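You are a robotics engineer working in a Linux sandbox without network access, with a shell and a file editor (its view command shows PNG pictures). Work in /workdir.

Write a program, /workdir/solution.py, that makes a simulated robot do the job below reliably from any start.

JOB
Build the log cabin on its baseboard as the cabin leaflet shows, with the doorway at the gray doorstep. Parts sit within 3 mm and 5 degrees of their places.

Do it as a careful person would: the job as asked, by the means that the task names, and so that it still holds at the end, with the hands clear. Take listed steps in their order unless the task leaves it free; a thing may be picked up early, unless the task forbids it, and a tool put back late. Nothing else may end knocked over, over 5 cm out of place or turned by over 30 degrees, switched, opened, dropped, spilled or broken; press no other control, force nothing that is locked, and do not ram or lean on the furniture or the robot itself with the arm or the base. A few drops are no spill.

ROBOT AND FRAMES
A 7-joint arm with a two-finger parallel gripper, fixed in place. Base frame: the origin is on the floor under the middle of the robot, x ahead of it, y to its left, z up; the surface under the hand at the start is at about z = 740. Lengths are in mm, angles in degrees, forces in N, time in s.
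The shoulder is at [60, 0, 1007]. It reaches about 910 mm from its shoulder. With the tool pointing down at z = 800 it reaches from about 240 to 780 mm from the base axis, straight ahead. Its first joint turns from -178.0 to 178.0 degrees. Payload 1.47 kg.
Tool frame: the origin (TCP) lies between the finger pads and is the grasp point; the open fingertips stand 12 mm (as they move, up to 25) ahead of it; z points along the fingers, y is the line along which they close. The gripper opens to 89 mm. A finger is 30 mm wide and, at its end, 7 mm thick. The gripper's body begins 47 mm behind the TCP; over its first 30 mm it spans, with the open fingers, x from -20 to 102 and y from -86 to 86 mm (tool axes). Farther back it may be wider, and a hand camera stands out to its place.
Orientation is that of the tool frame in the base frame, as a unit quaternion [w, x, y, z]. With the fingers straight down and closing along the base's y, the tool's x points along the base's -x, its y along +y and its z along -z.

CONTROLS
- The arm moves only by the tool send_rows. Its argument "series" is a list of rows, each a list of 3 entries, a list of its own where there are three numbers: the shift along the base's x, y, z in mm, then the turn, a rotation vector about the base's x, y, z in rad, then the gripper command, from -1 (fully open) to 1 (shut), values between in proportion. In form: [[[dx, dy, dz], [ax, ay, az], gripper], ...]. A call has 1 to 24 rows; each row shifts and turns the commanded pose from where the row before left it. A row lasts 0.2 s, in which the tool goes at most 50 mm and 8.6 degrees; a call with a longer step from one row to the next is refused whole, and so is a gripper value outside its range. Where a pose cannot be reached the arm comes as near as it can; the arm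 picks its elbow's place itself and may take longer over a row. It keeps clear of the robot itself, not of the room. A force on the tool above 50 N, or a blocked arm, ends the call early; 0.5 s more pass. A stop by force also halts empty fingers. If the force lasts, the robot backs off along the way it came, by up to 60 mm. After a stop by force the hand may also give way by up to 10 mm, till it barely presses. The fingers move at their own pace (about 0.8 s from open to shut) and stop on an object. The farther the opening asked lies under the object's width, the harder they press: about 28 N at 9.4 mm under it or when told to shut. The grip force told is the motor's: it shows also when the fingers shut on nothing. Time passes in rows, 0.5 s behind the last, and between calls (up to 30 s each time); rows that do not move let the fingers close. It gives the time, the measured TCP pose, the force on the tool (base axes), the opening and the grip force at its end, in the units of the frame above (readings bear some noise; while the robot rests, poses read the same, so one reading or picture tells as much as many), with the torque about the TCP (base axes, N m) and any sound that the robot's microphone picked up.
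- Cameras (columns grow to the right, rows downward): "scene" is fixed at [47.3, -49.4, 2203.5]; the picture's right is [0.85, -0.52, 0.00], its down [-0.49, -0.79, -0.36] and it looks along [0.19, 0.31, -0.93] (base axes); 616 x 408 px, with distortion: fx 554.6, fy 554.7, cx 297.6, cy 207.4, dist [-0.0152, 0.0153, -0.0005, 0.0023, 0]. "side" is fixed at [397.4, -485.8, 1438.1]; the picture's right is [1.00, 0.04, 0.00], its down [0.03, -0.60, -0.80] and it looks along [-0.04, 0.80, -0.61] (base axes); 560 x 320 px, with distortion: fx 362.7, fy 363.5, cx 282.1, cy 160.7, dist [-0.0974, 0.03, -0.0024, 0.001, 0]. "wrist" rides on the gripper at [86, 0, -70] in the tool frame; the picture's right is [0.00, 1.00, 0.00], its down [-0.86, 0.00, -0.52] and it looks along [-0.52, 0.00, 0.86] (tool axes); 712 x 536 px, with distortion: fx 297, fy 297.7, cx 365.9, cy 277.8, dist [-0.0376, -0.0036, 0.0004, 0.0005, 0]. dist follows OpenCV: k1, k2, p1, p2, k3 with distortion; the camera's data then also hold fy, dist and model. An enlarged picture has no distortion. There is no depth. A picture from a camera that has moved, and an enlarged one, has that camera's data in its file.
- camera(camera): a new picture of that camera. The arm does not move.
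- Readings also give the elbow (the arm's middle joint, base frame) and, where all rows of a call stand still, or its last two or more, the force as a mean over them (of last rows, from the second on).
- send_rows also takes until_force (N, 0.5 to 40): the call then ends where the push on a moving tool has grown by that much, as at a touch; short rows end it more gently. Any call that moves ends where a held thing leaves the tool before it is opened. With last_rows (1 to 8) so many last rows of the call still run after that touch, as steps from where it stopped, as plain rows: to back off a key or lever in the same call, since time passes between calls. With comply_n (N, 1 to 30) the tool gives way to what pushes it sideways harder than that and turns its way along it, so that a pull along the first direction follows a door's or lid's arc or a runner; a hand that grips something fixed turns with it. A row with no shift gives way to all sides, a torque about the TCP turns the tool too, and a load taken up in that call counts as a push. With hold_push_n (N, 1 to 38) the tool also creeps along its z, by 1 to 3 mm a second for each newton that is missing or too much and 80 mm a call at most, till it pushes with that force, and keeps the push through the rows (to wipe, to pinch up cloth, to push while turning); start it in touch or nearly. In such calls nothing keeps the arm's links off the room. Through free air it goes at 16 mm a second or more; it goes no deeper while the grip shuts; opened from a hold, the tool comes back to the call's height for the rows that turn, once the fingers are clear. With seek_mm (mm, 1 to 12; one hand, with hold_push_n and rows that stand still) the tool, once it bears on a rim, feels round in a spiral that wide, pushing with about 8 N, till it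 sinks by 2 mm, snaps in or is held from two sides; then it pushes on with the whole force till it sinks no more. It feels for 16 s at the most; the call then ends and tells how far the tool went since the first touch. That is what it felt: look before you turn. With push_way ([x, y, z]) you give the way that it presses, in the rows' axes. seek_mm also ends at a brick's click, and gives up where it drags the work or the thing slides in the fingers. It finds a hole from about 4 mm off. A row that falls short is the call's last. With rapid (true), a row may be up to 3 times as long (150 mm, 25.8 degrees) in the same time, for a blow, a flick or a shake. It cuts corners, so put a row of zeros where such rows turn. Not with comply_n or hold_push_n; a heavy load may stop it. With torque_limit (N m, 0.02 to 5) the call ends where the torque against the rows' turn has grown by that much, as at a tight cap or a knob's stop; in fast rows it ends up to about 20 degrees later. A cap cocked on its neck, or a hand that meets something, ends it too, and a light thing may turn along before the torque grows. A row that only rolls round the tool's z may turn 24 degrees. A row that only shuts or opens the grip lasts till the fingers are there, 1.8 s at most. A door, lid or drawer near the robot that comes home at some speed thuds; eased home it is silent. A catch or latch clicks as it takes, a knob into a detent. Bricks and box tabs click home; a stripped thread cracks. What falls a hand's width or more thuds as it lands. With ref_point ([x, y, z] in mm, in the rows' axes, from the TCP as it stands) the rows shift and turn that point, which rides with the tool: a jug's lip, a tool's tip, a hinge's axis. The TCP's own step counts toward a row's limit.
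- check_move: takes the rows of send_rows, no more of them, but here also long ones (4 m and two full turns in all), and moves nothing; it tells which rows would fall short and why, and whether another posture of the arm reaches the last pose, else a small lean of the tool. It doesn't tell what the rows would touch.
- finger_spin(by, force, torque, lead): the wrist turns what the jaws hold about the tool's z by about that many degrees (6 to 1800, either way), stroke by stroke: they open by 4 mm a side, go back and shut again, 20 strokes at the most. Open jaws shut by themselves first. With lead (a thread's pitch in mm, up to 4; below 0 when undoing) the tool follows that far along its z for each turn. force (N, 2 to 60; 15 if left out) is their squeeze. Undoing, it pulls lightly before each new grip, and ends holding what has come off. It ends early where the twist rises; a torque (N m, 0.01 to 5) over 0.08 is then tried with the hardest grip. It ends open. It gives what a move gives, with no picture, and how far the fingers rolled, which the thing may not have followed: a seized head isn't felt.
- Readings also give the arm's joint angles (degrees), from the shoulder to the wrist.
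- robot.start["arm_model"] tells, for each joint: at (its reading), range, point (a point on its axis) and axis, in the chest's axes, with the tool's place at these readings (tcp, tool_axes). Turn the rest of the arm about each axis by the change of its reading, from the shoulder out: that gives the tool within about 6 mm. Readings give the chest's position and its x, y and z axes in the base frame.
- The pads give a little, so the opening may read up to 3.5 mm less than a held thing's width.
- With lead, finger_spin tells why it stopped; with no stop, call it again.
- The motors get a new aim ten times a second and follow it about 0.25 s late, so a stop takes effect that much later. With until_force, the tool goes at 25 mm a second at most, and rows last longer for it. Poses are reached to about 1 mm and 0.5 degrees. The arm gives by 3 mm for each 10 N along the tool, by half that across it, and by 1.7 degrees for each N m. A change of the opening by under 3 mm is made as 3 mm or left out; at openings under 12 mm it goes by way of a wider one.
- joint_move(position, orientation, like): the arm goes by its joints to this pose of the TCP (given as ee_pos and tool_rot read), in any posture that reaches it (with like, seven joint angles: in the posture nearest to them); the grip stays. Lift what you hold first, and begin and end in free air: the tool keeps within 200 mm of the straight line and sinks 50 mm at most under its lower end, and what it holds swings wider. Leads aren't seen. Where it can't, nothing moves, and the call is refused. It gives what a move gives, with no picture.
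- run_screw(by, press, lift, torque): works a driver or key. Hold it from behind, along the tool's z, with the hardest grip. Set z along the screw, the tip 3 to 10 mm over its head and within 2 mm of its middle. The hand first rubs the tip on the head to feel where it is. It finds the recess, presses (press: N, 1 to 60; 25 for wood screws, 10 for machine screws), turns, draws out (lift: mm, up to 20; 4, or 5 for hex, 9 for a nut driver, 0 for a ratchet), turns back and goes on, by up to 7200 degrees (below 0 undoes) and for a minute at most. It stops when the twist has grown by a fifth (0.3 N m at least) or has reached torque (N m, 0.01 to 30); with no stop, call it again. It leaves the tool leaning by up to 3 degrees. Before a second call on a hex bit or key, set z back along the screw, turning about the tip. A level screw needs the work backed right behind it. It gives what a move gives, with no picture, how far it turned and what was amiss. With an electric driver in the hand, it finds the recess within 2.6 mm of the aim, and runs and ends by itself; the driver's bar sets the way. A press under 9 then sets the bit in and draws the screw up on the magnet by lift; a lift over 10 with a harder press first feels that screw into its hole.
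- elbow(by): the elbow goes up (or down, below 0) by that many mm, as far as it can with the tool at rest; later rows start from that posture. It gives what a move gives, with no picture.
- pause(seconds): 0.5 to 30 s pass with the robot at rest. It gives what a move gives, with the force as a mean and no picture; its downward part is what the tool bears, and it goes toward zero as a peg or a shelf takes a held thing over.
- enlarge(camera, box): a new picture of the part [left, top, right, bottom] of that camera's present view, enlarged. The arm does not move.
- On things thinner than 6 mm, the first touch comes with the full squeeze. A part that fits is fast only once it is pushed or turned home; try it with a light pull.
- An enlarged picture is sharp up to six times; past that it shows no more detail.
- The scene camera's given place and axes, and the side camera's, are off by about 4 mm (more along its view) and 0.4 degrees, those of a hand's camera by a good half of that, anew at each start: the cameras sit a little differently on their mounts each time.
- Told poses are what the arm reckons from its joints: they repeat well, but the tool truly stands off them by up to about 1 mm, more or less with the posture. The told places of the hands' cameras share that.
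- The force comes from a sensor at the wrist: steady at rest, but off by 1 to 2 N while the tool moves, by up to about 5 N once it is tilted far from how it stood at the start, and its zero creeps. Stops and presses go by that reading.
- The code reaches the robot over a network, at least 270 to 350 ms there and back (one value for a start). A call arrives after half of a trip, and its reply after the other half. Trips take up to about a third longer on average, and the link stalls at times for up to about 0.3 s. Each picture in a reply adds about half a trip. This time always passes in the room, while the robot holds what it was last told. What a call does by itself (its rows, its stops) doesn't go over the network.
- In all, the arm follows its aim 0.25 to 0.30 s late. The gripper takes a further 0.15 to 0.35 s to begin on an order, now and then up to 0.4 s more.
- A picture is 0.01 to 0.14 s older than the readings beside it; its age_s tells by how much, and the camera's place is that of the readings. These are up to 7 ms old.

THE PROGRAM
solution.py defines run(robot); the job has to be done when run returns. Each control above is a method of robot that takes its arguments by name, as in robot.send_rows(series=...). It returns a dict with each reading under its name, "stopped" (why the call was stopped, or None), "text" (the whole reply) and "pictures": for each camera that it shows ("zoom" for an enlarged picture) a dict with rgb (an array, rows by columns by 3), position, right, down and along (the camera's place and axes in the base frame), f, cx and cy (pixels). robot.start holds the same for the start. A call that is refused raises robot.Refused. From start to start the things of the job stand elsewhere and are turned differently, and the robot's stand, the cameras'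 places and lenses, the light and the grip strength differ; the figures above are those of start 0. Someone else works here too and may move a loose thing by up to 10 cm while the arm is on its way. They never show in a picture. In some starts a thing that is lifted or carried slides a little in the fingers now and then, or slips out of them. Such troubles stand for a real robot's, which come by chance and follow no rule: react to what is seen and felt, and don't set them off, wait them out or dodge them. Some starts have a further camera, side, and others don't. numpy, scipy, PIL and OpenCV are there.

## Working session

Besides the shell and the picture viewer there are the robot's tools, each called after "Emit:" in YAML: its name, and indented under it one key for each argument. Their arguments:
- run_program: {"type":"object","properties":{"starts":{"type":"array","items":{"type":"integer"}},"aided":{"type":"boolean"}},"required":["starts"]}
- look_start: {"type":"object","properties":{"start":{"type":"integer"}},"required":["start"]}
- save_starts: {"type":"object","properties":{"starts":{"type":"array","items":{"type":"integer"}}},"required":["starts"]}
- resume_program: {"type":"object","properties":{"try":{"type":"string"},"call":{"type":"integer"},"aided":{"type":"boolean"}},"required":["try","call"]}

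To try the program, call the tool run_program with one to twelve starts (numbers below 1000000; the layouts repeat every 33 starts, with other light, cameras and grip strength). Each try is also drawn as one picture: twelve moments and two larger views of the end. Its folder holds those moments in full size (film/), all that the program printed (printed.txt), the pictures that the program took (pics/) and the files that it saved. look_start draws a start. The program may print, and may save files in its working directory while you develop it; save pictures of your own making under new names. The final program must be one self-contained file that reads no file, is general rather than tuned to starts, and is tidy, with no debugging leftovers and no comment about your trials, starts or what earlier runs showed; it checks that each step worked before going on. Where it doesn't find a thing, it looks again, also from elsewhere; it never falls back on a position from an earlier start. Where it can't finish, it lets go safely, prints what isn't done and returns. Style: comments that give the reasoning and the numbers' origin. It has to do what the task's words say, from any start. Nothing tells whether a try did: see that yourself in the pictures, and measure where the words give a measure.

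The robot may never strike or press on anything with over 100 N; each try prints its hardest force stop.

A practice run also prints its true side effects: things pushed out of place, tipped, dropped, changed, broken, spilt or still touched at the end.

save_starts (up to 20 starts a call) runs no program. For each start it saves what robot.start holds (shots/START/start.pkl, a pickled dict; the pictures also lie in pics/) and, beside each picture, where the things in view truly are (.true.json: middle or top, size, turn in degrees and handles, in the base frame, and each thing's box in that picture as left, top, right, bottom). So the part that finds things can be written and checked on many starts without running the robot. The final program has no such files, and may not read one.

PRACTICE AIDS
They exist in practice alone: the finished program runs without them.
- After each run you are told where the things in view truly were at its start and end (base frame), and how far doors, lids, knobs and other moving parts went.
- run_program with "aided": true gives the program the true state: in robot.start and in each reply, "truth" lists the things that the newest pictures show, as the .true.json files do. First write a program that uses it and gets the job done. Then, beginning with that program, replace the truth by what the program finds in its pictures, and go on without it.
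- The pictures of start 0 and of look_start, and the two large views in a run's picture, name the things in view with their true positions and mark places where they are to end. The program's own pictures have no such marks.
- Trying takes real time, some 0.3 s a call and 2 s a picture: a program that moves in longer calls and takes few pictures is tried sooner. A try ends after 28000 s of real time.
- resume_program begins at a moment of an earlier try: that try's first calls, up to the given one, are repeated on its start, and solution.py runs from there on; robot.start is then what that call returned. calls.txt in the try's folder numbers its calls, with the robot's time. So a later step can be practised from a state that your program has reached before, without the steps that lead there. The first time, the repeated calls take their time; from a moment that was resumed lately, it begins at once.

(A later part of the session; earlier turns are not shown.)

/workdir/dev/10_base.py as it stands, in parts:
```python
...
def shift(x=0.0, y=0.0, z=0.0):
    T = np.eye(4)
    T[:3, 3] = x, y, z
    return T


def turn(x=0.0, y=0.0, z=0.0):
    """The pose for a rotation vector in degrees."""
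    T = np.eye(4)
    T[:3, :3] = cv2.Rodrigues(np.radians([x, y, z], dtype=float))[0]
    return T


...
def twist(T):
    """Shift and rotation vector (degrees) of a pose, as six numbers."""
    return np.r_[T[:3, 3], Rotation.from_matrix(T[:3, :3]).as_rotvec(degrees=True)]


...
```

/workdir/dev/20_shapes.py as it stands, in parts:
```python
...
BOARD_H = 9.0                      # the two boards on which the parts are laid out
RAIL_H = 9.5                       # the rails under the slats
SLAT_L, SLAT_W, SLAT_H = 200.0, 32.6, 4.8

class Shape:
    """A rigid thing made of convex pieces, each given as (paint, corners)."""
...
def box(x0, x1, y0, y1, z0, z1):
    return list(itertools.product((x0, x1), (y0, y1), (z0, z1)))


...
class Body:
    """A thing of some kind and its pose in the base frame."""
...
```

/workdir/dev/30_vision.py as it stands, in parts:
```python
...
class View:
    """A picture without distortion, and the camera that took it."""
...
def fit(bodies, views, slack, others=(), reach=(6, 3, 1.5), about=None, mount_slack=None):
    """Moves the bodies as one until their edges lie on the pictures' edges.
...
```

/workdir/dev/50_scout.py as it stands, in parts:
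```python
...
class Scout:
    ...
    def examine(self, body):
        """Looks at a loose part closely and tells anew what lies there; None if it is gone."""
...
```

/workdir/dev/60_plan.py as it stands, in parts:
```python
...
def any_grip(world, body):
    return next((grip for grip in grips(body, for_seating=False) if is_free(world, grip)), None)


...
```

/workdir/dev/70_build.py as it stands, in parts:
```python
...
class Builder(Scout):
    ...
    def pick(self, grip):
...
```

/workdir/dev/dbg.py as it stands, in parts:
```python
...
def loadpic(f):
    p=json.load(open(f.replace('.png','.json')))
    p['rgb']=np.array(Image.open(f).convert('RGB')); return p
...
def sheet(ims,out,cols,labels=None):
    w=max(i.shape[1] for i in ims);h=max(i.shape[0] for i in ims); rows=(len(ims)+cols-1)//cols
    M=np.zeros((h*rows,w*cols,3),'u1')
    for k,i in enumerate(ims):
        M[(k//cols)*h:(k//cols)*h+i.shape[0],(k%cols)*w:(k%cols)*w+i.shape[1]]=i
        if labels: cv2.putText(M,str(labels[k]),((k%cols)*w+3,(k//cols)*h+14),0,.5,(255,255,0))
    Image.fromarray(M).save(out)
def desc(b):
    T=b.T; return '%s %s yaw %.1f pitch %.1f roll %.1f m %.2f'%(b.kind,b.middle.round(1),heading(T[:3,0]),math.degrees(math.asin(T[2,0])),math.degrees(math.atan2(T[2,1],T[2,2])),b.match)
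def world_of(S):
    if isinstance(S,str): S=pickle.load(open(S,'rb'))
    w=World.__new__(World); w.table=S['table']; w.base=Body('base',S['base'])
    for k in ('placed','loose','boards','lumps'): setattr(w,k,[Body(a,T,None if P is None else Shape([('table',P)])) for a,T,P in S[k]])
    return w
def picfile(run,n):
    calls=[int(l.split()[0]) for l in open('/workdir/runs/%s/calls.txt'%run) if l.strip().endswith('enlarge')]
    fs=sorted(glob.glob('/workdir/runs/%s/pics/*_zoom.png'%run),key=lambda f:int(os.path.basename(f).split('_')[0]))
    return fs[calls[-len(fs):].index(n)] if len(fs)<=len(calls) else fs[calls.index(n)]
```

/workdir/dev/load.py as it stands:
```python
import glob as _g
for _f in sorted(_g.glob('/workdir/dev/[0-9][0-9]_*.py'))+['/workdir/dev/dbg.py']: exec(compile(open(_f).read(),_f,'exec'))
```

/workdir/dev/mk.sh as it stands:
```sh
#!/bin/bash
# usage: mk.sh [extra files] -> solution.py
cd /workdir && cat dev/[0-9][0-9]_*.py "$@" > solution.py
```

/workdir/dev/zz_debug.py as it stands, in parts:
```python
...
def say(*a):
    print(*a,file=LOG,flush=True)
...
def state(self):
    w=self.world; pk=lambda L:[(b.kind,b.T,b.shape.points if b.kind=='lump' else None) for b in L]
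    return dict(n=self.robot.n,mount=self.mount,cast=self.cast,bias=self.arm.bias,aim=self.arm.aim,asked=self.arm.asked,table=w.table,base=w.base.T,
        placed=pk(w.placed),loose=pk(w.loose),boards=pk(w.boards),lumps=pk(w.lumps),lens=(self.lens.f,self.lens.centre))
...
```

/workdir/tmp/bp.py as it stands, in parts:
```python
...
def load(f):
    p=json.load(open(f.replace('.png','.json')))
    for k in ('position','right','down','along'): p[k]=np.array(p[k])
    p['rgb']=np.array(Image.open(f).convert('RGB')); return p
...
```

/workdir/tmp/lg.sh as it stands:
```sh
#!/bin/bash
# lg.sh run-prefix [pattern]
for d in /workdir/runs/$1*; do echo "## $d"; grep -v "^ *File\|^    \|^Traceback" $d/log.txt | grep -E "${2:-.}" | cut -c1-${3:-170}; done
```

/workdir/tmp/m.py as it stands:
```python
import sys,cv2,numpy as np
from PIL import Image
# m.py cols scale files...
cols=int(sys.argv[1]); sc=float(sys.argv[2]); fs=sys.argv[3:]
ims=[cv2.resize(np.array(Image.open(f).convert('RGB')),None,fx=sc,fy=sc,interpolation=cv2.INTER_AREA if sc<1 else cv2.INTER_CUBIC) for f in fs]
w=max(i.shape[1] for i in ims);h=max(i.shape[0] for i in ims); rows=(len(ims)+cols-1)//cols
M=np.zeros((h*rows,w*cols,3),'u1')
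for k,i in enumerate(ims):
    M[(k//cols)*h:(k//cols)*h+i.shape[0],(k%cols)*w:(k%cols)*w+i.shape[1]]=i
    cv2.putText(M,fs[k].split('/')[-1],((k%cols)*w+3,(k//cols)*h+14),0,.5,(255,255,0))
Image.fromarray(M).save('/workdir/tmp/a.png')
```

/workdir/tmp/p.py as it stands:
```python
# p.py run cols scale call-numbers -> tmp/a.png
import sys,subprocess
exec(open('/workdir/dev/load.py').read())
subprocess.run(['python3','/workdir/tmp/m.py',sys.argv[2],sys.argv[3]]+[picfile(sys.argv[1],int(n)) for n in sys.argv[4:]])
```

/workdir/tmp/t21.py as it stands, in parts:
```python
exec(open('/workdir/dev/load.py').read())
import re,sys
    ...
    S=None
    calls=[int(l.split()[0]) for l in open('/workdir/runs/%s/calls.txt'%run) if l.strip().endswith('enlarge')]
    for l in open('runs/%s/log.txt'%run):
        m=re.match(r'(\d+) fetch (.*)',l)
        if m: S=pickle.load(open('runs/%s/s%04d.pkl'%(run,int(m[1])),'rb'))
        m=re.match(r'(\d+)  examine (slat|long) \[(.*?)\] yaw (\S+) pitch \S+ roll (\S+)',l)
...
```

```bash
cd /workdir && cat > tmp/t22.py <<'EOF'
exec(open('/workdir/dev/load.py').read())
import re,sys
res={}
for run in sys.argv[1:]:
    S=None
    calls=[int(l.split()[0]) for l in open('/workdir/runs/%s/calls.txt'%run) if l.strip().endswith('enlarge')]
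    for l in open('runs/%s/log.txt'%run):
        m=re.match(r'(\d+) fetch (.*)',l)
        if m: S=pickle.load(open('runs/%s/s%04d.pkl'%(run,int(m[1])),'rb'))
        m=re.match(r'(\d+)  examine (slat) \[(.*?)\] yaw (\S+) pitch \S+ roll (\S+)',l)
        if m:
            k=calls.index(int(m[1]))
            vs=[View(loadpic(picfile(run,c)),40,S['mount'],S['cast']) for c in calls[k-1:k+2]]
            w=world_of(S); p=[float(x) for x in m[3].split()]
            out=[]
            for H in (4,4.8,5.4,6,6.6,7.2,8):
                sh=Shape([("slat", box(-SLAT_L / 2, SLAT_L / 2, -SLAT_W / 2, SLAT_W / 2,-H / 2, H / 2))])
                b=Body(m[2],shift(*p)@turn(z=float(m[4]))@shift(z=2.4-H/2),sh); b.aloft=True
                others=[o for o in w.loose if np.linalg.norm(o.middle-b.middle)>10]
                fit([b],vs,[3,3,3,.01,.01,2],others,(4,2,1.2))
                out.append((b.match,b.T[2,3]+H/2-w.table[2,3]))
            print(run,m[1],np.array(out).T[0],np.array(out).T[1])
EOF
python3 tmp/t22.py 025_start1 025_start5; python3 - <<'EOF'
exec(open('/workdir/dev/load.py').read())
ims=[]
for run,n in (('025_start1',871),('025_start1',874),('025_start5',755),('025_start1',996)):
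    im=loadpic(picfile(run,n))['rgb']; print(im.shape)
    ims.append((255*(im/255.)**.6).astype('u1'))
sheet(ims,'tmp/a.png',2)
EOF
```

```text
025_start1 859 [0.55 0.57 0.56 0.58 0.58 0.56 0.56] [23.23 23.21 23.24 23.28 23.32 23.34 23.38]
025_start1 874 [0.55 0.57 0.56 0.58 0.59 0.57 0.56] [22.74 22.69 22.72 22.75 22.78 22.8  22.83]
025_start1 889 [0.55 0.56 0.57 0.56 0.58 0.58 0.56] [22.54 22.49 22.49 22.52 22.56 22.59 22.61]
025_start1 919 [0.56 0.58 0.58 0.59 0.61 0.6  0.57] [22.65 22.59 22.62 22.67 22.73 22.76 22.78]
025_start1 949 [0.56 0.58 0.58 0.59 0.61 0.6  0.57] [22.72 22.65 22.68 22.73 22.79 22.82 22.86]
025_start1 977 [0.54 0.58 0.58 0.59 0.61 0.6  0.58] [22.6  22.5  22.51 22.56 22.64 22.68 22.74]
025_start5 595 [0.53 0.53 0.53 0.53 0.53 0.53 0.53] [23.07 23.07 23.08 23.1  23.12 23.14 23.12]
025_start5 624 [0.54 0.55 0.55 0.55 0.55 0.54 0.53] [23.04 23.04 23.06 23.09 23.11 23.13 23.13]
025_start5 681 [0.56 0.56 0.56 0.57 0.57 0.56 0.55] [23.06 23.06 23.09 23.12 23.14 23.16 23.17]
025_start5 755 [0.72 0.75 0.79 0.79 0.77 0.76 0.75] [15.2  15.32 15.43 15.56 15.7  15.85 16.01]
025_start5 833 [0.72 0.76 0.79 0.78 0.76 0.75 0.74] [15.33 15.45 15.57 15.7  15.84 16.01 16.15]
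025_start5 906 [0.71 0.75 0.78 0.78 0.77 0.75 0.75] [15.08 15.2  15.31 15.44 15.57 15.73 15.9 ]
025_start5 982 [0.71 0.75 0.78 0.79 0.77 0.76 0.75] [15.13 15.24 15.35 15.47 15.6  15.75 15.92]
(539, 712, 3)
(539, 712, 3)
(539, 712, 3)
(539, 712, 3)
```

View /workdir/tmp/a.png

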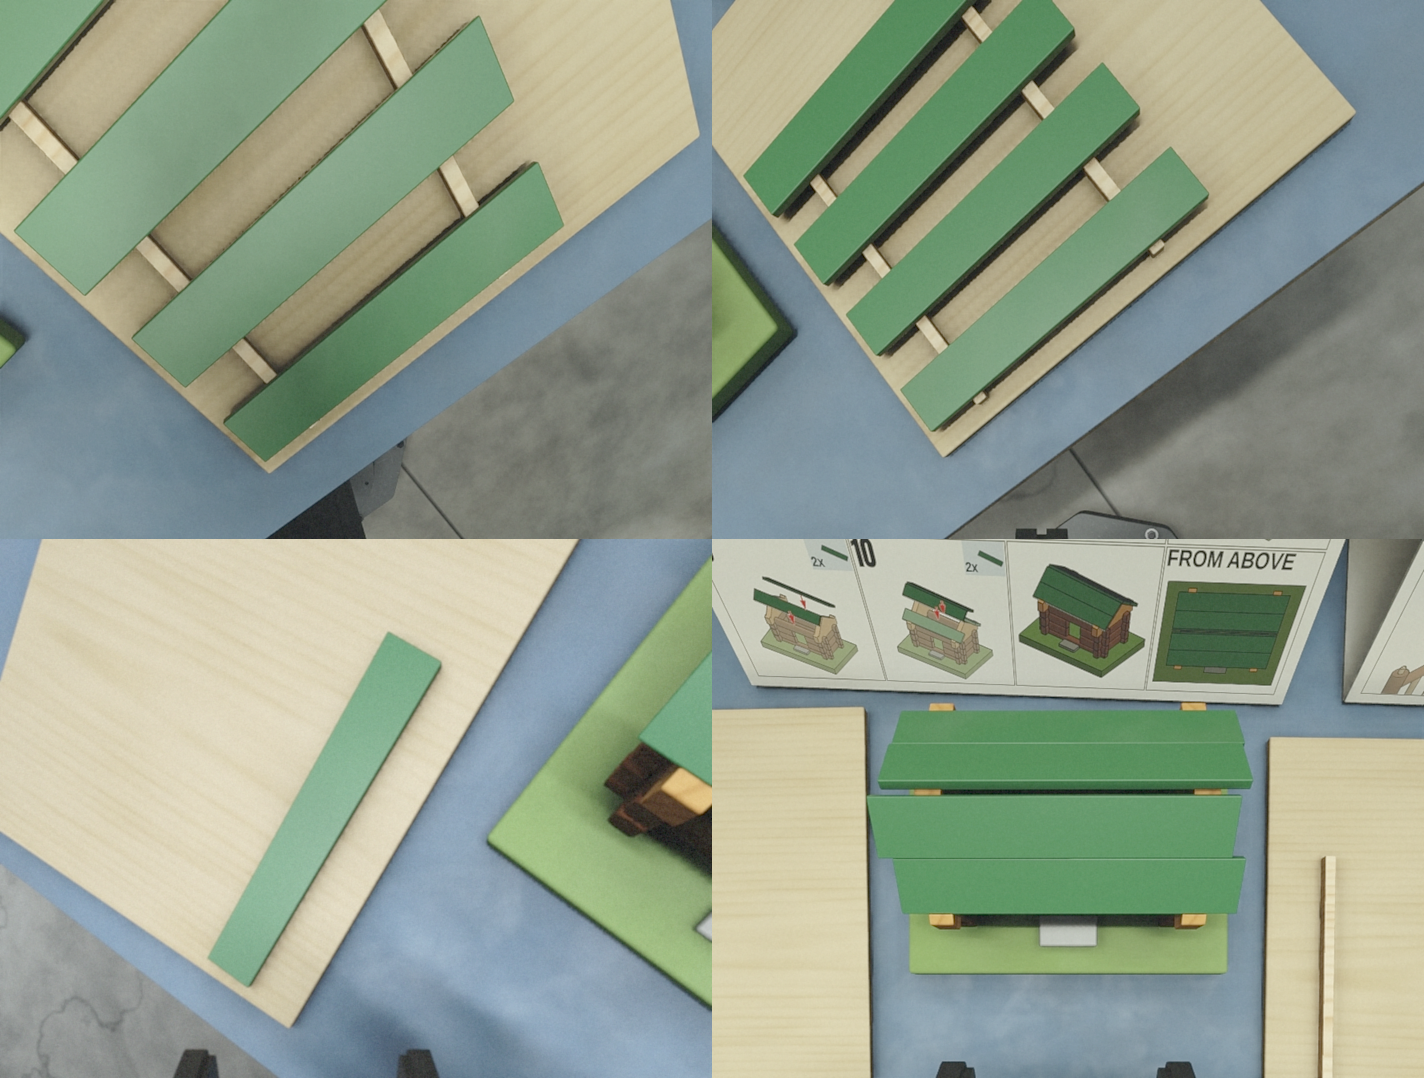

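```bash
cd /workdir && sed -i 's/^RAIL_H = 9.5 /RAIL_H = 8.0 /; s/200.0, 32.6, 4.8/200.0, 32.6, 6.0/' dev/20_shapes.py && tmp/lg.sh 025_start25 "." 200 | tail -32; python3 - <<'EOF'
exec(open('/workdir/dev/load.py').read())
fs=sorted(glob.glob('runs/025_start25/s*.pkl'))
for f in (fs[0],fs[-1]):
    w=world_of(f); print(f,[desc(b) for b in w.loose if b.kind!='slat'])
EOF
```

```text
472  examine long [191.  695.1 758.8] yaw 136.4 pitch 0.0 roll 0.0 m 0.62
480  pick long [190.3 694.6 758.8] yaw 136.2 pitch 0.0 roll 0.0 m 0.66 hold [-7.   0.  17.7] lean 0 open 26.4 -> 14.4
484  line_up dhold [0.33, -0.1, -0.7, 0.0, 0.08, -0.07] m 0.69 dbase [0.0, -0.24, -0.15] m 0.65
   h 0.3 True
495 == back long of course 6 off 0.21 [-0.1 -0.4  0.5 -0.   0.1  0. ] m 0.79 t 877
495 fetch front long of course 6
502  examine long [221.9 727.4 758.8] yaw 136.4 pitch 0.0 roll 0.0 m 0.63
TROUBLE the long isn't where it was seen
506 fetch front long of course 6
512  examine GONE long [221.7 730.6 758.8] yaw 136.4 pitch 0.0 roll 0.0 m 0.02
TROUBLE no long is to be seen
  resurvey {'long': 0, 'end': 1, 'slat': 4, 'door': 1, 'gable': 2} ['door [220.7 594.9 758.8] yaw -46.9 pitch 0.0 roll -0.0 m 0.74']
553  examine end [155.3 664.7 758.8] yaw 132.9 pitch -0.0 roll 0.0 m 0.58
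560  examine door [220.6 594.5 758.8] yaw -46.6 pitch 0.0 roll -0.0 m 0.61
560 fetch front long of course 6
TROUBLE no long is to be seen
  resurvey {'long': 0, 'end': 1, 'slat': 4, 'door': 1, 'gable': 2} []
600  examine door [220.8 594.7 758.8] yaw -46.5 pitch 0.0 roll -0.0 m 0.60
607  examine end [155.2 664.8 758.8] yaw 132.9 pitch 0.0 roll 0.0 m 0.57
607 fetch front long of course 6
TROUBLE no long is to be seen
  resurvey {'long': 0, 'end': 1, 'slat': 4, 'door': 1, 'gable': 2} []
653  examine door [220.8 594.5 758.8] yaw -46.5 pitch 0.0 roll -0.0 m 0.60
659  examine end [155.2 664.7 758.8] yaw 132.9 pitch 0.0 roll 0.0 m 0.57
659 fetch front long of course 6
TROUBLE no long is to be seen
  resurvey {'long': 0, 'end': 1, 'slat': 4, 'door': 1, 'gable': 2} []
703  examine end [155.5 664.6 758.8] yaw 133.0 pitch 0.0 roll 0.0 m 0.57
709  examine door [220.7 594.7 758.8] yaw -46.5 pitch 0.0 roll -0.0 m 0.59
709 fetch front long of course 6
TROUBLE no long is to be seen
<run_path>.Trouble: no long is to be seen
runs/025_start25/s0065.pkl ['gable [811.8 223.1 760.8] yaw 130.4 pitch -0.2 roll 56.4 m 0.00', 'long [190.9 695.2 758.8] yaw -43.6 pitch 0.0 roll -0.0 m 0.00', 'long [128.7 629.9 758.8] yaw -43.6 pitch 0.0 roll 0.0 m 0.00', 'long [151.8 674.4 758.8] yaw -43.4 pitch 0.0 roll 0.0 m 0.00', 'long [222.  727.9 758.8] yaw -43.6 pitch -0.0 roll -0.0 m 0.00', 'gable [667.6 303.5 774.7] yaw 122.5 pitch 0.0 roll 0.0 m 0.00', 'end [ 73.5 620.1 758.8] yaw -43.6 pitch 0.0 roll -0.0 m 0.00', 'end [179.4 519.4 758.8] yaw -43.5 pitch 0.0 roll 0.0 m 0.00', 'end [ 11.3 555.  758.8] yaw -43.6 pitch 0.0 roll 0.0 m 0.00', 'end [ 92.7 445.8 758.8] yaw -4.7 pitch 0.0 roll -0.0 m 0.00', 'end [ 42.6 587.7 758.8] yaw -43.6 pitch 0.0 roll 0.0 m 0.00', 'end [148.3 487.  758.8] yaw -43.6 pitch 0.0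 roll 0.0 m 0.00', 'door [316.9 610.  758.8] yaw -133.5 pitch 0.0 roll -0.0 m 0.00', 'door [627.7  49.6 758.8] yaw -151.6 pitch -0.0 roll -0.0 m 0.00', 'door [564.8 -25.9 757.6] yaw 61.0 pitch 13.1 roll -0.4 m 0.00', 'door [271.2 559.3 758.8] yaw 132.8 pitch -0.0 roll 0.0 m 0.00']
runs/025_start25/s0709.pkl ['gable [811.7 223.1 761.5] yaw 130.5 pitch 0.2 roll 56.5 m 0.00', 'gable [667.6 303.4 774.7] yaw 122.6 pitch -0.0 roll -0.0 m 0.00', 'end [155.5 664.6 758.8] yaw 133.0 pitch 0.0 roll 0.0 m 0.00', 'door [220.7 594.7 758.8] yaw -46.5 pitch 0.0 roll -0.0 m 0.00']
```

View /workdir/runs/025_start25/film.png

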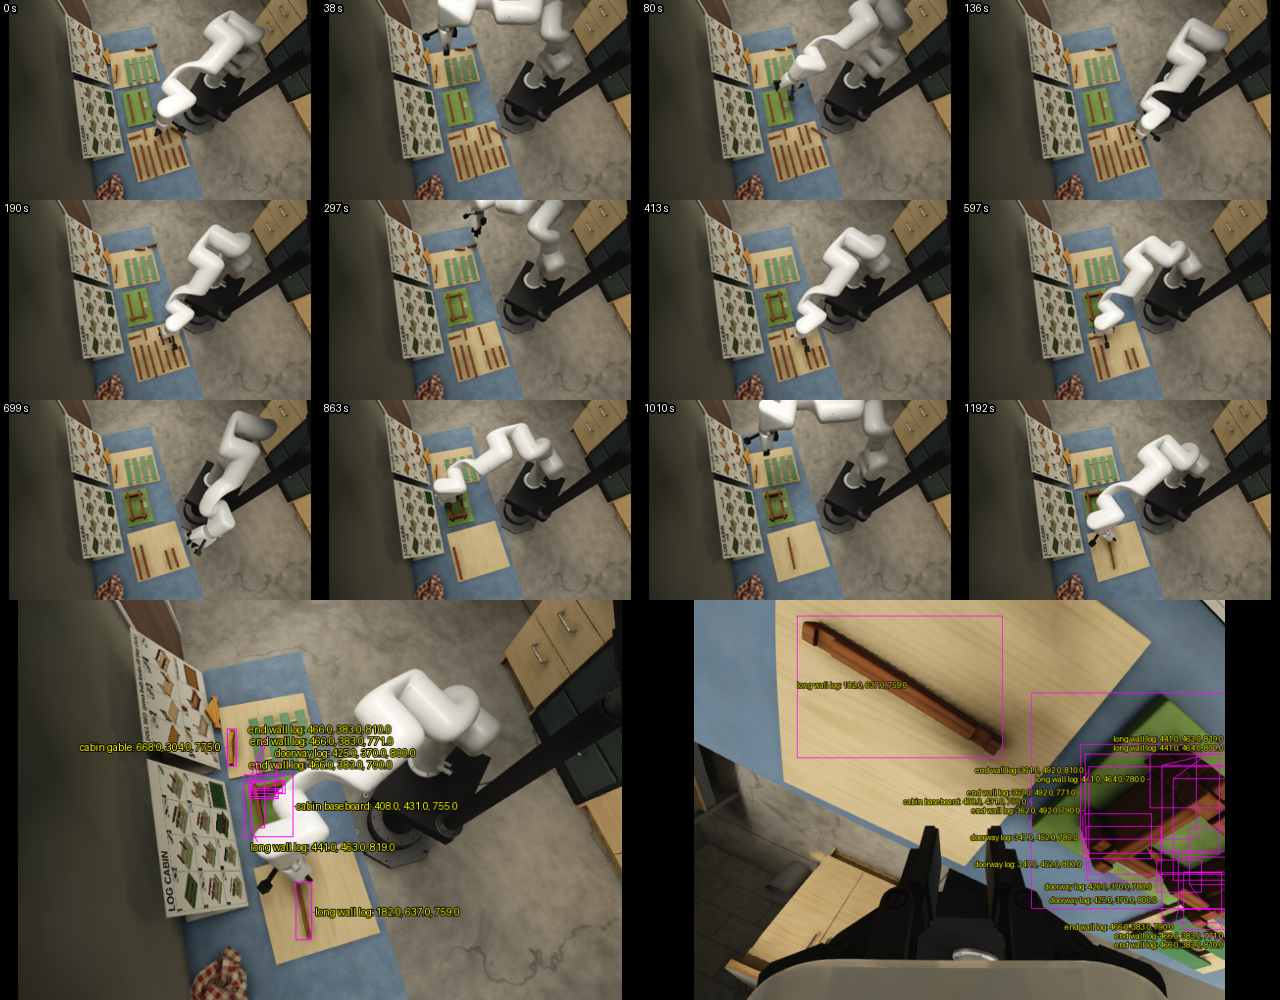

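```bash
cd /workdir && tmp/lg.sh 025_start28 "." 200 | tail -34 | head -22; tmp/lg.sh 025_start28 "." 200 | grep -A12 "fetch right end of course 5" | head -20; cat tmp/t14.py
```

```text
525 fetch front long of course 6
531  examine long [119.9 777.5 759. ] yaw 135.0 pitch 0.0 roll 0.0 m 0.63
539  pick long [120.4 776.9 759. ] yaw 134.8 pitch -0.0 roll 0.0 m 0.57 hold [-16.7   0.   28.8] lean 20 open 26.4 -> 14.4
543  line_up dhold [0.66, 0.19, -1.8, 0.0, -0.37, 0.02] m 0.59 dbase [-0.3, 0.37, 0.06] m 0.78
   h 1.8 True
555 == front long of course 6 off 0.44 [ 0.  -0.9  0.9  0.  -0.  -0.3] m 0.74 t 978
555 fetch left gable of course 7
562  examine gable [509.4 330.9 774.9] yaw 135.6 pitch -0.0 roll -0.0 m 0.64
570  pick gable [509.1 330.7 774.8] yaw 135.7 pitch -0.0 roll -0.0 m 0.69 hold [-0.  -0.  28.2] lean 0 open 26.4 -> 14.4
573  line_up dhold [0.16, 0.2, -0.52, 0.01, 0.37, -0.02] m 0.66 dbase [0.23, -0.61, 0.08] m 0.64
   h -0.2 True
584 == left gable of course 7 off 0.14 [-0.2  0.4 -0.1  0.1  0.2  0.2] m 0.62 t 1030
584 fetch right gable of course 7
592  examine gable [667.6 299.8 763.2] yaw 134.8 pitch -0.2 roll 48.8 m 0.73
TROUBLE the fingers shut to 0 mm on the gable
600 fetch right gable of course 7
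606  examine gable [667.7 299.8 762.8] yaw 134.8 pitch -0.1 roll 49.0 m 0.73
TROUBLE the fingers shut to 0 mm on the gable
614 fetch right gable of course 7
620  examine gable [667.5 299.9 763.1] yaw 134.8 pitch -0.1 roll 48.9 m 0.74
TROUBLE the fingers shut to 0 mm on the gable
  resurvey {'long': 0, 'end': 0, 'slat': 4, 'door': 0, 'gable': 1} []
426 fetch right end of course 5
433  examine end [-151.4  682.5  756.9] yaw 135.6 pitch -6.9 roll 0.1 m 0.65
441  pick end [-151.3  682.3  756.9] yaw 135.6 pitch -6.9 roll 0.1 m 0.74 hold [ 0.8  0.  20.4] lean 3 open 26.4 -> 14.4
444  line_up dhold [-0.75, 0.16, -0.57, 0.0, -3.38, 0.08] m 0.70 dbase [0.02, -0.08, 0.07] m 0.69
   h 7.0 True
450  line_up dhold [0.32, -0.01, -0.75, 0.0, -1.08, 0.06] m 0.71 dbase [-0.09, 0.05, -0.01] m 0.62
   h 9.1 True
456  line_up dhold [0.3, -0.01, -0.66, 0.01, -0.79, 0.03] m 0.71 dbase [0.18, -0.07, 0.05] m 0.65
   h 10.4 True
TROUBLE the right end of course 5 doesn't go in
466  put end [522.4 127.9 765.2] yaw 44.8 pitch -0.1 roll -0.0 m 0.71
466 fetch right end of course 5
473  examine end [523.8 129.6 759. ] yaw 45.0 pitch -0.0 roll 0.0 m 0.77
481  pick end [523.9 129.8 759. ] yaw 45.0 pitch -0.0 roll 0.0 m 0.67 hold [ 0.   0.  17.7] lean 0 open 26.4 -> 14.4
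484  line_up dhold [0.44, 0.13, -0.09, 0.01, 0.28, 0.14] m 0.67 dbase [-0.5, -0.47, -0.13] m 0.65
   h -0.0 True
495 == right end of course 5 off 0.32 [-1.  -0.2 -0.   0.   0.1  0. ] m 0.73 t 862
495 fetch back long of course 6
502  examine long [ 88.3 745.6 759. ] yaw 135.0 pitch -0.0 roll 0.0 m 0.61
510  pick long [ 88. 745. 759.] yaw 135.1 pitch -0.0 roll 0.0 m 0.55 hold [-7.7  0.  21.6] lean 10 open 26.4 -> 14.4
exec(open('/workdir/dev/load.py').read())
import sys
for f in sys.argv[1:]:
    w=world_of(f); print('##',f)
    for seat in leaflet_seats():
        t0=time.time(); parts=[b for b in w.loose if b.kind==seat.kind]
        if not parts: print('none',seat.name); continue
        b=min(parts,key=lambda p:(not p.upright,radius(p.middle)))
        d=b.upright and next((g for g in grips(b,True) if is_free(w,g) and seating(w,seat,g.hold,g.width) is not None),None)
        g=d or any_grip(w,b)
        if not g: D=shoving(w,b); print('drag',D and (D[1]-D[0])[:3,3])
        w.loose.remove(b); msg=''
        if not b.upright:
            L=[carry(inv(w.table),T[:3,3])[:2].round() for T in ledge_spots(w,b)]
            msg='ledges %d %s'%(len(L),L[:1])
        if not d: print(seat.name,desc(b),'r %.0f'%radius(b.middle),'grip',g and ('lean %.0f open %.0f'%(angle_between(g.T[:3,2],-UP),g.opening)),msg,'t %.1f'%(time.time()-t0))
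        w.placed.append(Body(b.kind,w.base.T@seat.T))
```

```bash
cd /workdir && grep enlarge runs/025_start28/calls.txt | awk '$1>584 && $1<625{printf "%s ",$1}'; python3 tmp/p.py 025_start28 2 0.9 588 592 596 606
```

```text
588 592 596 603 606 610 617 620 624 
```

View /workdir/tmp/a.png

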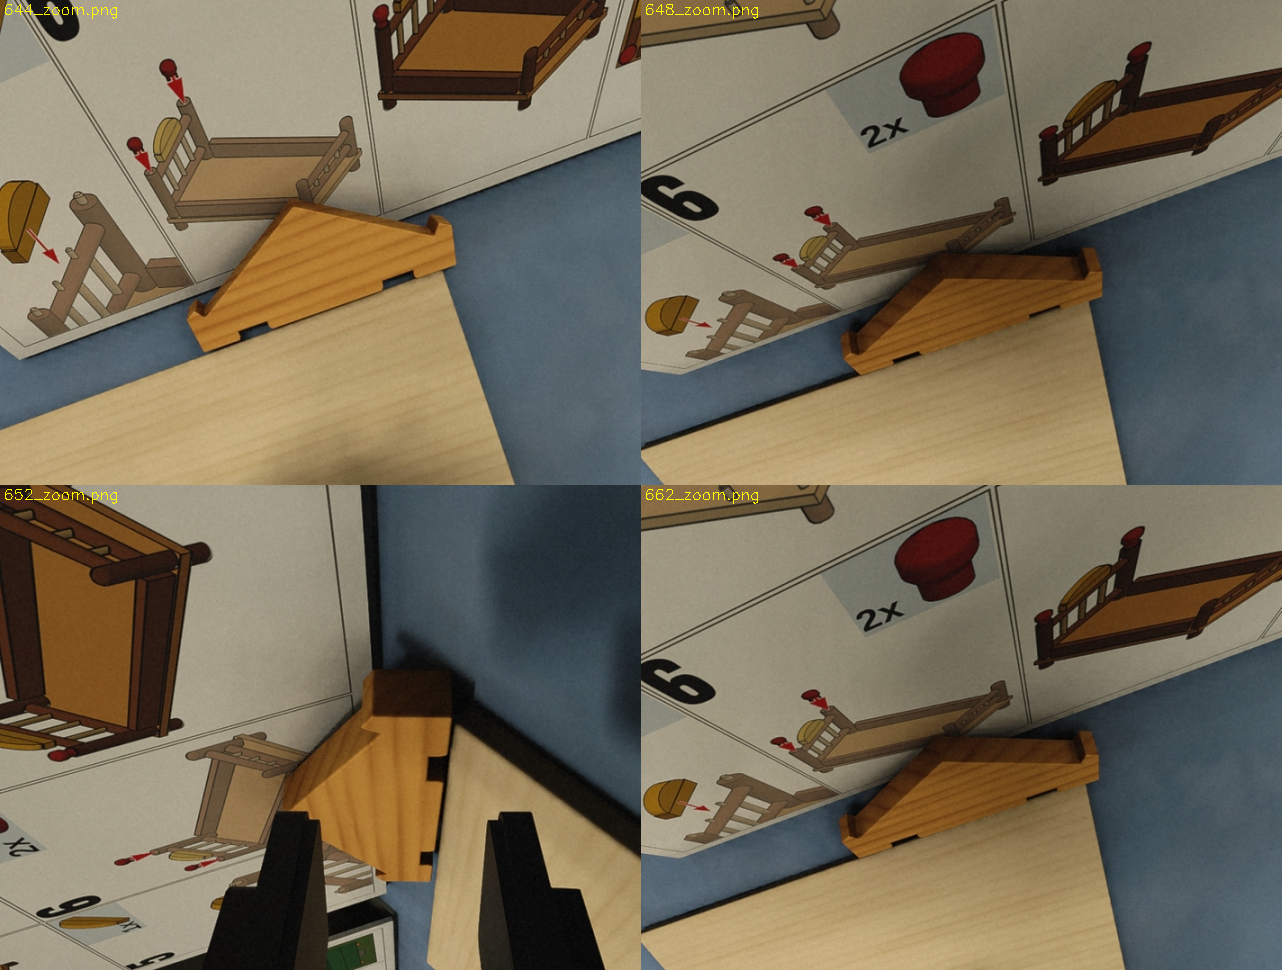

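```bash
cd /workdir && cat tmp/x5.py; cat > tmp/x6.py <<'EOF'
def snap(b,name):
    p=b.robot.camera(camera='wrist')['pictures']['wrist']
    cv2.imwrite('%s.jpg'%name,(255*(np.asarray(p['rgb'])/255.)**.7).astype('u1')[...,::-1])
def TEST(b):
    g=next(x for x in b.world.loose if x.kind=='gable' and not x.upright)
    g=b.examine(g)
    pickle.dump(state(b),open('s%04d.pkl'%b.robot.n,'wb'))
    grip=any_grip(b.world,g)
    say('grip',twist(inv(g.T)@grip.T),grip.width,grip.opening,twist(grip.hold@turn(x=180)))
    _g=b.arm.grip
    def gg(o):
        if o==0: snap(b,'before'); say('pose err',twist(inv(grip.T)@b.arm.pose),b.arm.readings['contact_force'])
        if o==0:
            for w in np.arange(grip.opening-3.5,10,-3.5):
                _g(w); say(w,b.arm.opening,b.arm.readings['grip_force'],b.arm.readings['contact_force']); snap(b,'w%02d'%w)
        _g(o)
        if o==0: snap(b,'after')
    b.arm.grip=gg
    b.pick(grip)
    snap(b,'lifted')
EOF
dev/mk.sh dev/zz_debug.py tmp/x6.py
```

```text
def snap(b,name,box=(220,250,510,470)):
    b.arm.settle(); p=b.robot.enlarge(camera='wrist',box=list(box))['pictures']['zoom']
    cv2.imwrite(name+'.jpg',(255*(np.asarray(p['rgb'])/255)**.5).astype('u1')[...,::-1]); say(name,b.arm.readings['contact_force'],b.arm.opening)
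def TEST(b):
    w=b.world; arm=b.arm
    body=b.examine(next(x for x in w.loose if x.kind=='gable' and not x.upright))
    b.pick(any_grip(w,body)); snap(b,'t0')
    b.put(ledge_spots(w,body)); snap(b,'t1')
    inw=unit(body.T[:3,2]*[1,1,0]); say('pose',desc(body))
    edge=carry(body.T,[0,0,GABLE_WEIGHT])+2.5*inw; edge[2]=w.table[2,3]
    F=shift(*edge)@turn(z=heading(inw)-90)
    def tool(d,h,lean=15): return min((F@shift(0,-d,h)@turn(x=lean)@shift(0,-7,tip_ahead(0))@upright_hand(y) for y in (0,180)),key=strain)
    arm.grip(0); b.travel(tool(50,50)); b.go(tool(50,13)); snap(b,'t2')
    for k,(d,h) in enumerate(((32,13),(26,11),(22,9),(19,7),(16.5,5),(13,5))):
        say(arm.move(tool(d,h),step=2,until_force=4)); snap(b,'t%d'%(k+3))
    b.go(tool(40,10),step=4); b.go(tool(45,70))
    b.examine(body)
```

Emit:
run_program:
  starts: [28,25]

```text
start 28: the program ran to its end; ended at 154 s after 89 calls; force stops 0; side effects: none; picture: runs/026_start28/film.png
truly, at the start (base frame, mm): cabin baseboard middle [254.0, 441.0, 755.0], turned -48.0 degrees; end wall log middle [-151.0, 683.0, 756.0], turned 136.0 degrees; end wall log middle [9.0, 507.0, 759.0], turned -45.0 degrees; doorway log middle [165.0, 573.0, 759.0], turned -143.0 degrees; doorway log middle [233.0, 680.0, 759.0], turned -30.0 degrees; long wall log middle [25.0, 682.0, 759.0], turned -45.0 degrees; end wall log middle [-62.0, 642.0, 759.0], turned -45.0 degrees; end wall log middle [41.0, 539.0, 759.0], turned -45.0 degrees; doorway log middle [500.0, 33.0, 757.0], turned -82.0 degrees; doorway log middle [608.0, 128.0, 747.0], turned -130.0 degrees; long wall log middle [57.0, 714.0, 759.0], turned -45.0 degrees; end wall log middle [-30.0, 674.0, 759.0], turned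 -45.0 degrees; end wall log middle [73.0, 571.0, 759.0], turned -45.0 degrees; long wall log middle [88.0, 746.0, 759.0], turned -45.0 degrees; long wall log middle [120.0, 778.0, 759.0], turned -45.0 degrees; cabin gable middle [509.0, 331.0, 775.0], turned -44.0 degrees
truly, at the end (base frame, mm): cabin baseboard middle [254.0, 441.0, 755.0], turned -48.0 degrees; end wall log middle [-151.0, 683.0, 756.0], turned 136.0 degrees; end wall log middle [9.0, 507.0, 759.0], turned -45.0 degrees; doorway log middle [165.0, 573.0, 759.0], turned -143.0 degrees; doorway log middle [233.0, 680.0, 759.0], turned -30.0 degrees; long wall log middle [25.0, 682.0, 759.0], turned -45.0 degrees; end wall log middle [-62.0, 642.0, 759.0], turned -45.0 degrees; end wall log middle [41.0, 539.0, 759.0], turned -45.0 degrees; doorway log middle [500.0, 33.0, 757.0], turned -82.0 degrees; doorway log middle [608.0, 128.0, 747.0], turned -130.0 degrees; long wall log middle [57.0, 714.0, 759.0], turned -45.0 degrees; end wall log middle [-30.0, 674.0, 759.0], turned -45.0 degrees; end wall log middle [73.0, 571.0, 759.0], turned -45.0 degrees; long wall log middle [88.0, 746.0, 759.0], turned -45.0 degrees; long wall log middle [120.0, 778.0, 759.0], turned -45.0 degrees; cabin gable middle [509.0, 331.0, 775.0], turned -44.0 degrees
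,*a,**k); return r
  File "solution.py", line 1432, in pick
    raise Trouble(f"the fingers shut to {arm.opening:.0f} mm on the {body.kind}")
<run_path>.Trouble: the fingers shut to 0 mm on the gable

start 25: the program ran to its end; ended at 160 s after 97 calls; force stops 0; side effects: cabin gable is still touched; picture: runs/026_start25/film.png
truly, at the start (base frame, mm): cabin baseboard middle [408.0, 432.0, 755.0], turned -46.0 degrees; end wall log middle [12.0, 555.0, 759.0], turned -44.0 degrees; end wall log middle [94.0, 446.0, 759.0], turned 175.0 degrees; doorway log middle [272.0, 559.0, 759.0], turned -47.0 degrees; doorway log middle [317.0, 610.0, 759.0], turned 46.0 degrees; long wall log middle [129.0, 630.0, 759.0], turned -44.0 degrees; end wall log middle [43.0, 587.0, 759.0], turned -44.0 degrees; end wall log middle [149.0, 487.0, 759.0], turned -44.0 degrees; doorway log middle [566.0, -25.0, 758.0], turned -119.0 degrees; doorway log middle [628.0, 50.0, 759.0], turned 28.0 degrees; long wall log middle [152.0, 674.0, 759.0], turned -43.0 degrees; end wall log middle [74.0, 620.0, 759.0], turned -44.0 degrees; end wall log middle [180.0, 519.0, 759.0], turned -44.0 degrees; long wall log middle [191.0, 695.0, 759.0], turned -44.0 degrees; long wall log middle [222.0, 728.0, 759.0], turned -44.0 degrees; cabin gable middle [668.0, 304.0, 775.0], turned 123.0 degrees
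truly, at the end (base frame, mm): cabin baseboard middle [408.0, 432.0, 755.0], turned -46.0 degrees; end wall log middle [12.0, 555.0, 759.0], turned -44.0 degrees; end wall log middle [94.0, 446.0, 759.0], turned 175.0 degrees; doorway log middle [272.0, 559.0, 759.0], turned -47.0 degrees; doorway log middle [317.0, 610.0, 759.0], turned 46.0 degrees; long wall log middle [129.0, 630.0, 759.0], turned -44.0 degrees; end wall log middle [43.0, 587.0, 759.0], turned -44.0 degrees; end wall log middle [149.0, 487.0, 759.0], turned -44.0 degrees; doorway log middle [566.0, -25.0, 758.0], turned -119.0 degrees; doorway log middle [628.0, 50.0, 759.0], turned 28.0 degrees; long wall log middle [152.0, 674.0, 759.0], turned -43.0 degrees; end wall log middle [74.0, 620.0, 759.0], turned -44.0 degrees; end wall log middle [180.0, 519.0, 759.0], turned -44.0 degrees; long wall log middle [191.0, 695.0, 759.0], turned -44.0 degrees; long wall log middle [222.0, 728.0, 759.0], turned -44.0 degrees; cabin gable middle [668.0, 304.0, 775.0], turned 123.0 degrees
```

```bash
cd /workdir && tmp/lg.sh 026 "." 200; ls runs/026_start28/*.jpg; python3 tmp/m.py 3 0.7 runs/026_start28/{before,w2*,w1*,after}.jpg runs/026_start25/{before,after,lifted}.jpg
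```

```text
## /workdir/runs/026_start25
66 map base [408.1 431.3 756.2] yaw -46.1 pitch -0.0 roll 0.1 m 0.76 mount [1.82, 1.68, -4.15, -0.13, 0.09, -0.18] tz 740.7 boards 2 lumps 3 {'long': 4, 'end': 6, 'slat': 4, 'door': 4, 'gable': 2}
72  examine gable [811.5 222.7 761.6] yaw 130.4 pitch -0.1 roll 53.6 m 0.73
grip [ -68.    25.3    5.6    0.   137.9 -115.7] 22.000000000000004 38.0 [-68.    1.2  25.8   0.  121.6 132.7]
pose err [ 0.5  0.3 -0.2  0.   0.  -0.1] [0.0, 0.0, -0.4]
34.5 34.9 0.0 [-0.1, -0.1, -0.4]
31.0 30.8 0.0 [0.0, -0.1, -0.5]
27.5 26.7 0.1 [-0.1, -0.1, -0.5]
24.0 23.9 0.1 [0.0, -0.1, -0.5]
20.5 23.7 15.8 [-0.1, -0.2, -0.4]
17.0 23.7 15.8 [-0.2, -0.2, -0.3]
13.5 23.7 27.1 [-0.1, -0.1, -0.5]
96  pick gable [811.3 223.3 761.6] yaw 130.5 pitch -0.1 roll 53.6 m 0.35 hold [-68.    1.2  25.8] lean 26 open 38.0 -> 23.7
## /workdir/runs/026_start28
63 map base [253.9 440.4 755.8] yaw -47.9 pitch 0.0 roll 0.0 m 0.74 mount [-0.3, -0.76, 0.5, -0.09, 0.11, -0.14] tz 740.4 boards 2 lumps 3 {'long': 4, 'end': 6, 'slat': 4, 'door': 4, 'gable': 2}
69  examine gable [667.6 299.9 763.5] yaw 134.8 pitch -0.0 roll 48.9 m 0.73
grip [ -80.5   32.4    1.3  -29.6  110.4 -110.4] 22.000000000000004 28.000000000000004 [ -53.5    1.3   68.3  -29.6 -110.4 -110.4]
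pose err [ 1.  -0.1 -1.9 -0.1 -0.2 -0.1] [0.0, 0.0, -0.3]
24.500000000000004 24.1 0.0 [-0.1, -0.4, -0.4]
21.000000000000004 20.9 0.1 [0.0, -0.1, -0.4]
17.500000000000004 18.0 0.1 [0.0, -0.2, -0.2]
14.000000000000004 14.0 0.1 [-0.1, -0.4, -0.4]
10.500000000000004 10.1 0.0 [0.1, -0.2, -0.3]
<run_path>.Trouble: the fingers shut to 0 mm on the gable
runs/026_start28/after.jpg
runs/026_start28/before.jpg
runs/026_start28/w10.jpg
runs/026_start28/w14.jpg
runs/026_start28/w17.jpg
runs/026_start28/w21.jpg
runs/026_start28/w24.jpg
```

View /workdir/tmp/a.png

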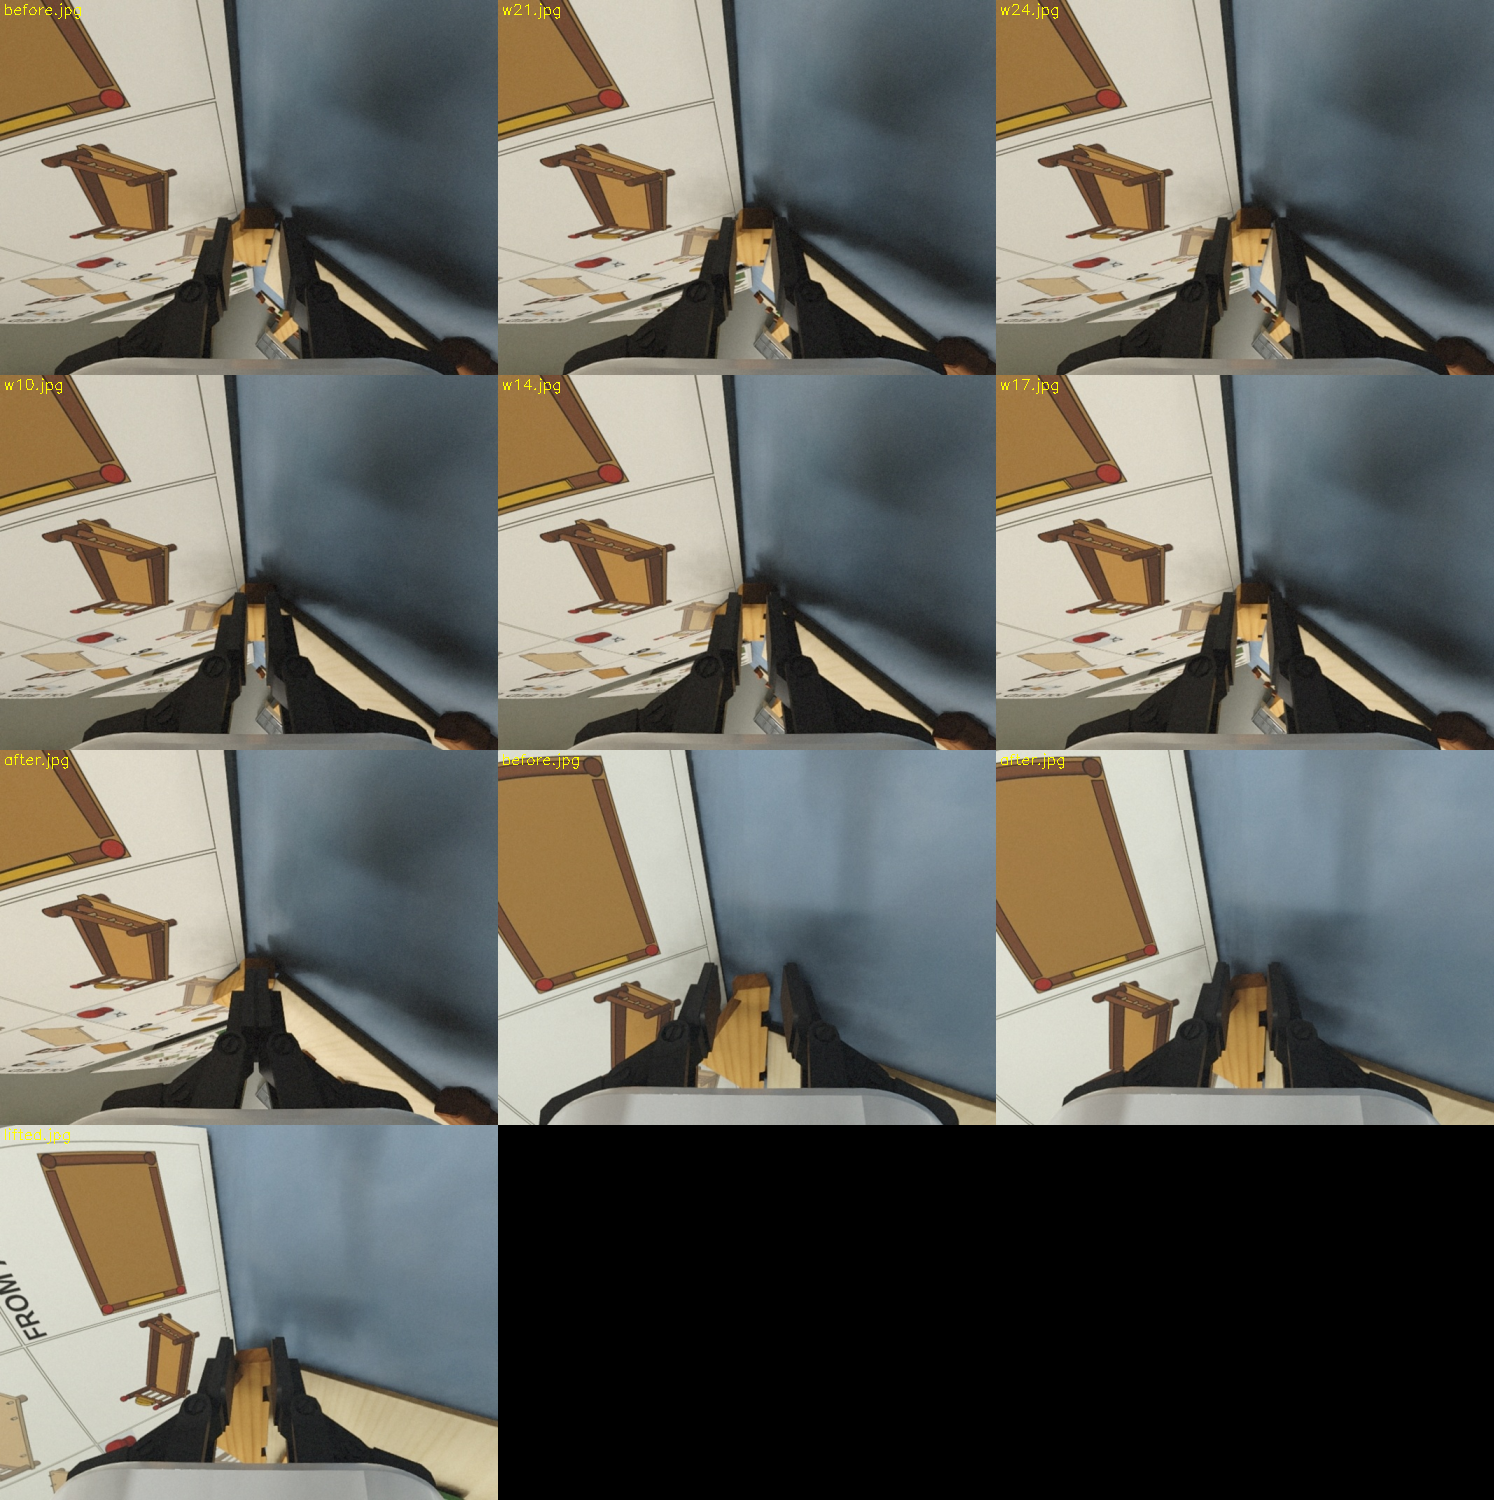

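```bash
cd /workdir && grep -n "SLAT_H =\|SLAT_H=\|SLAT_L,\|RAIL_H =" dev/20_shapes.py && ls runs | tail -4 && mkdir -p bak && cp -r dev bak/dev_026 && python3 - <<'EOF'
import json
print(json.load(open('runs/025_start1/pics/926_zoom.json')).keys())
EOF
```

```text
16:RAIL_H = 8.0                       # the rails under the slats
17:SLAT_L, SLAT_W, SLAT_H = 200.0, 32.6, 6.0
025_start28
025_start5
026_start25
026_start28
dict_keys(['position', 'right', 'down', 'along', 'f', 'cx', 'cy', 'age_s'])
```

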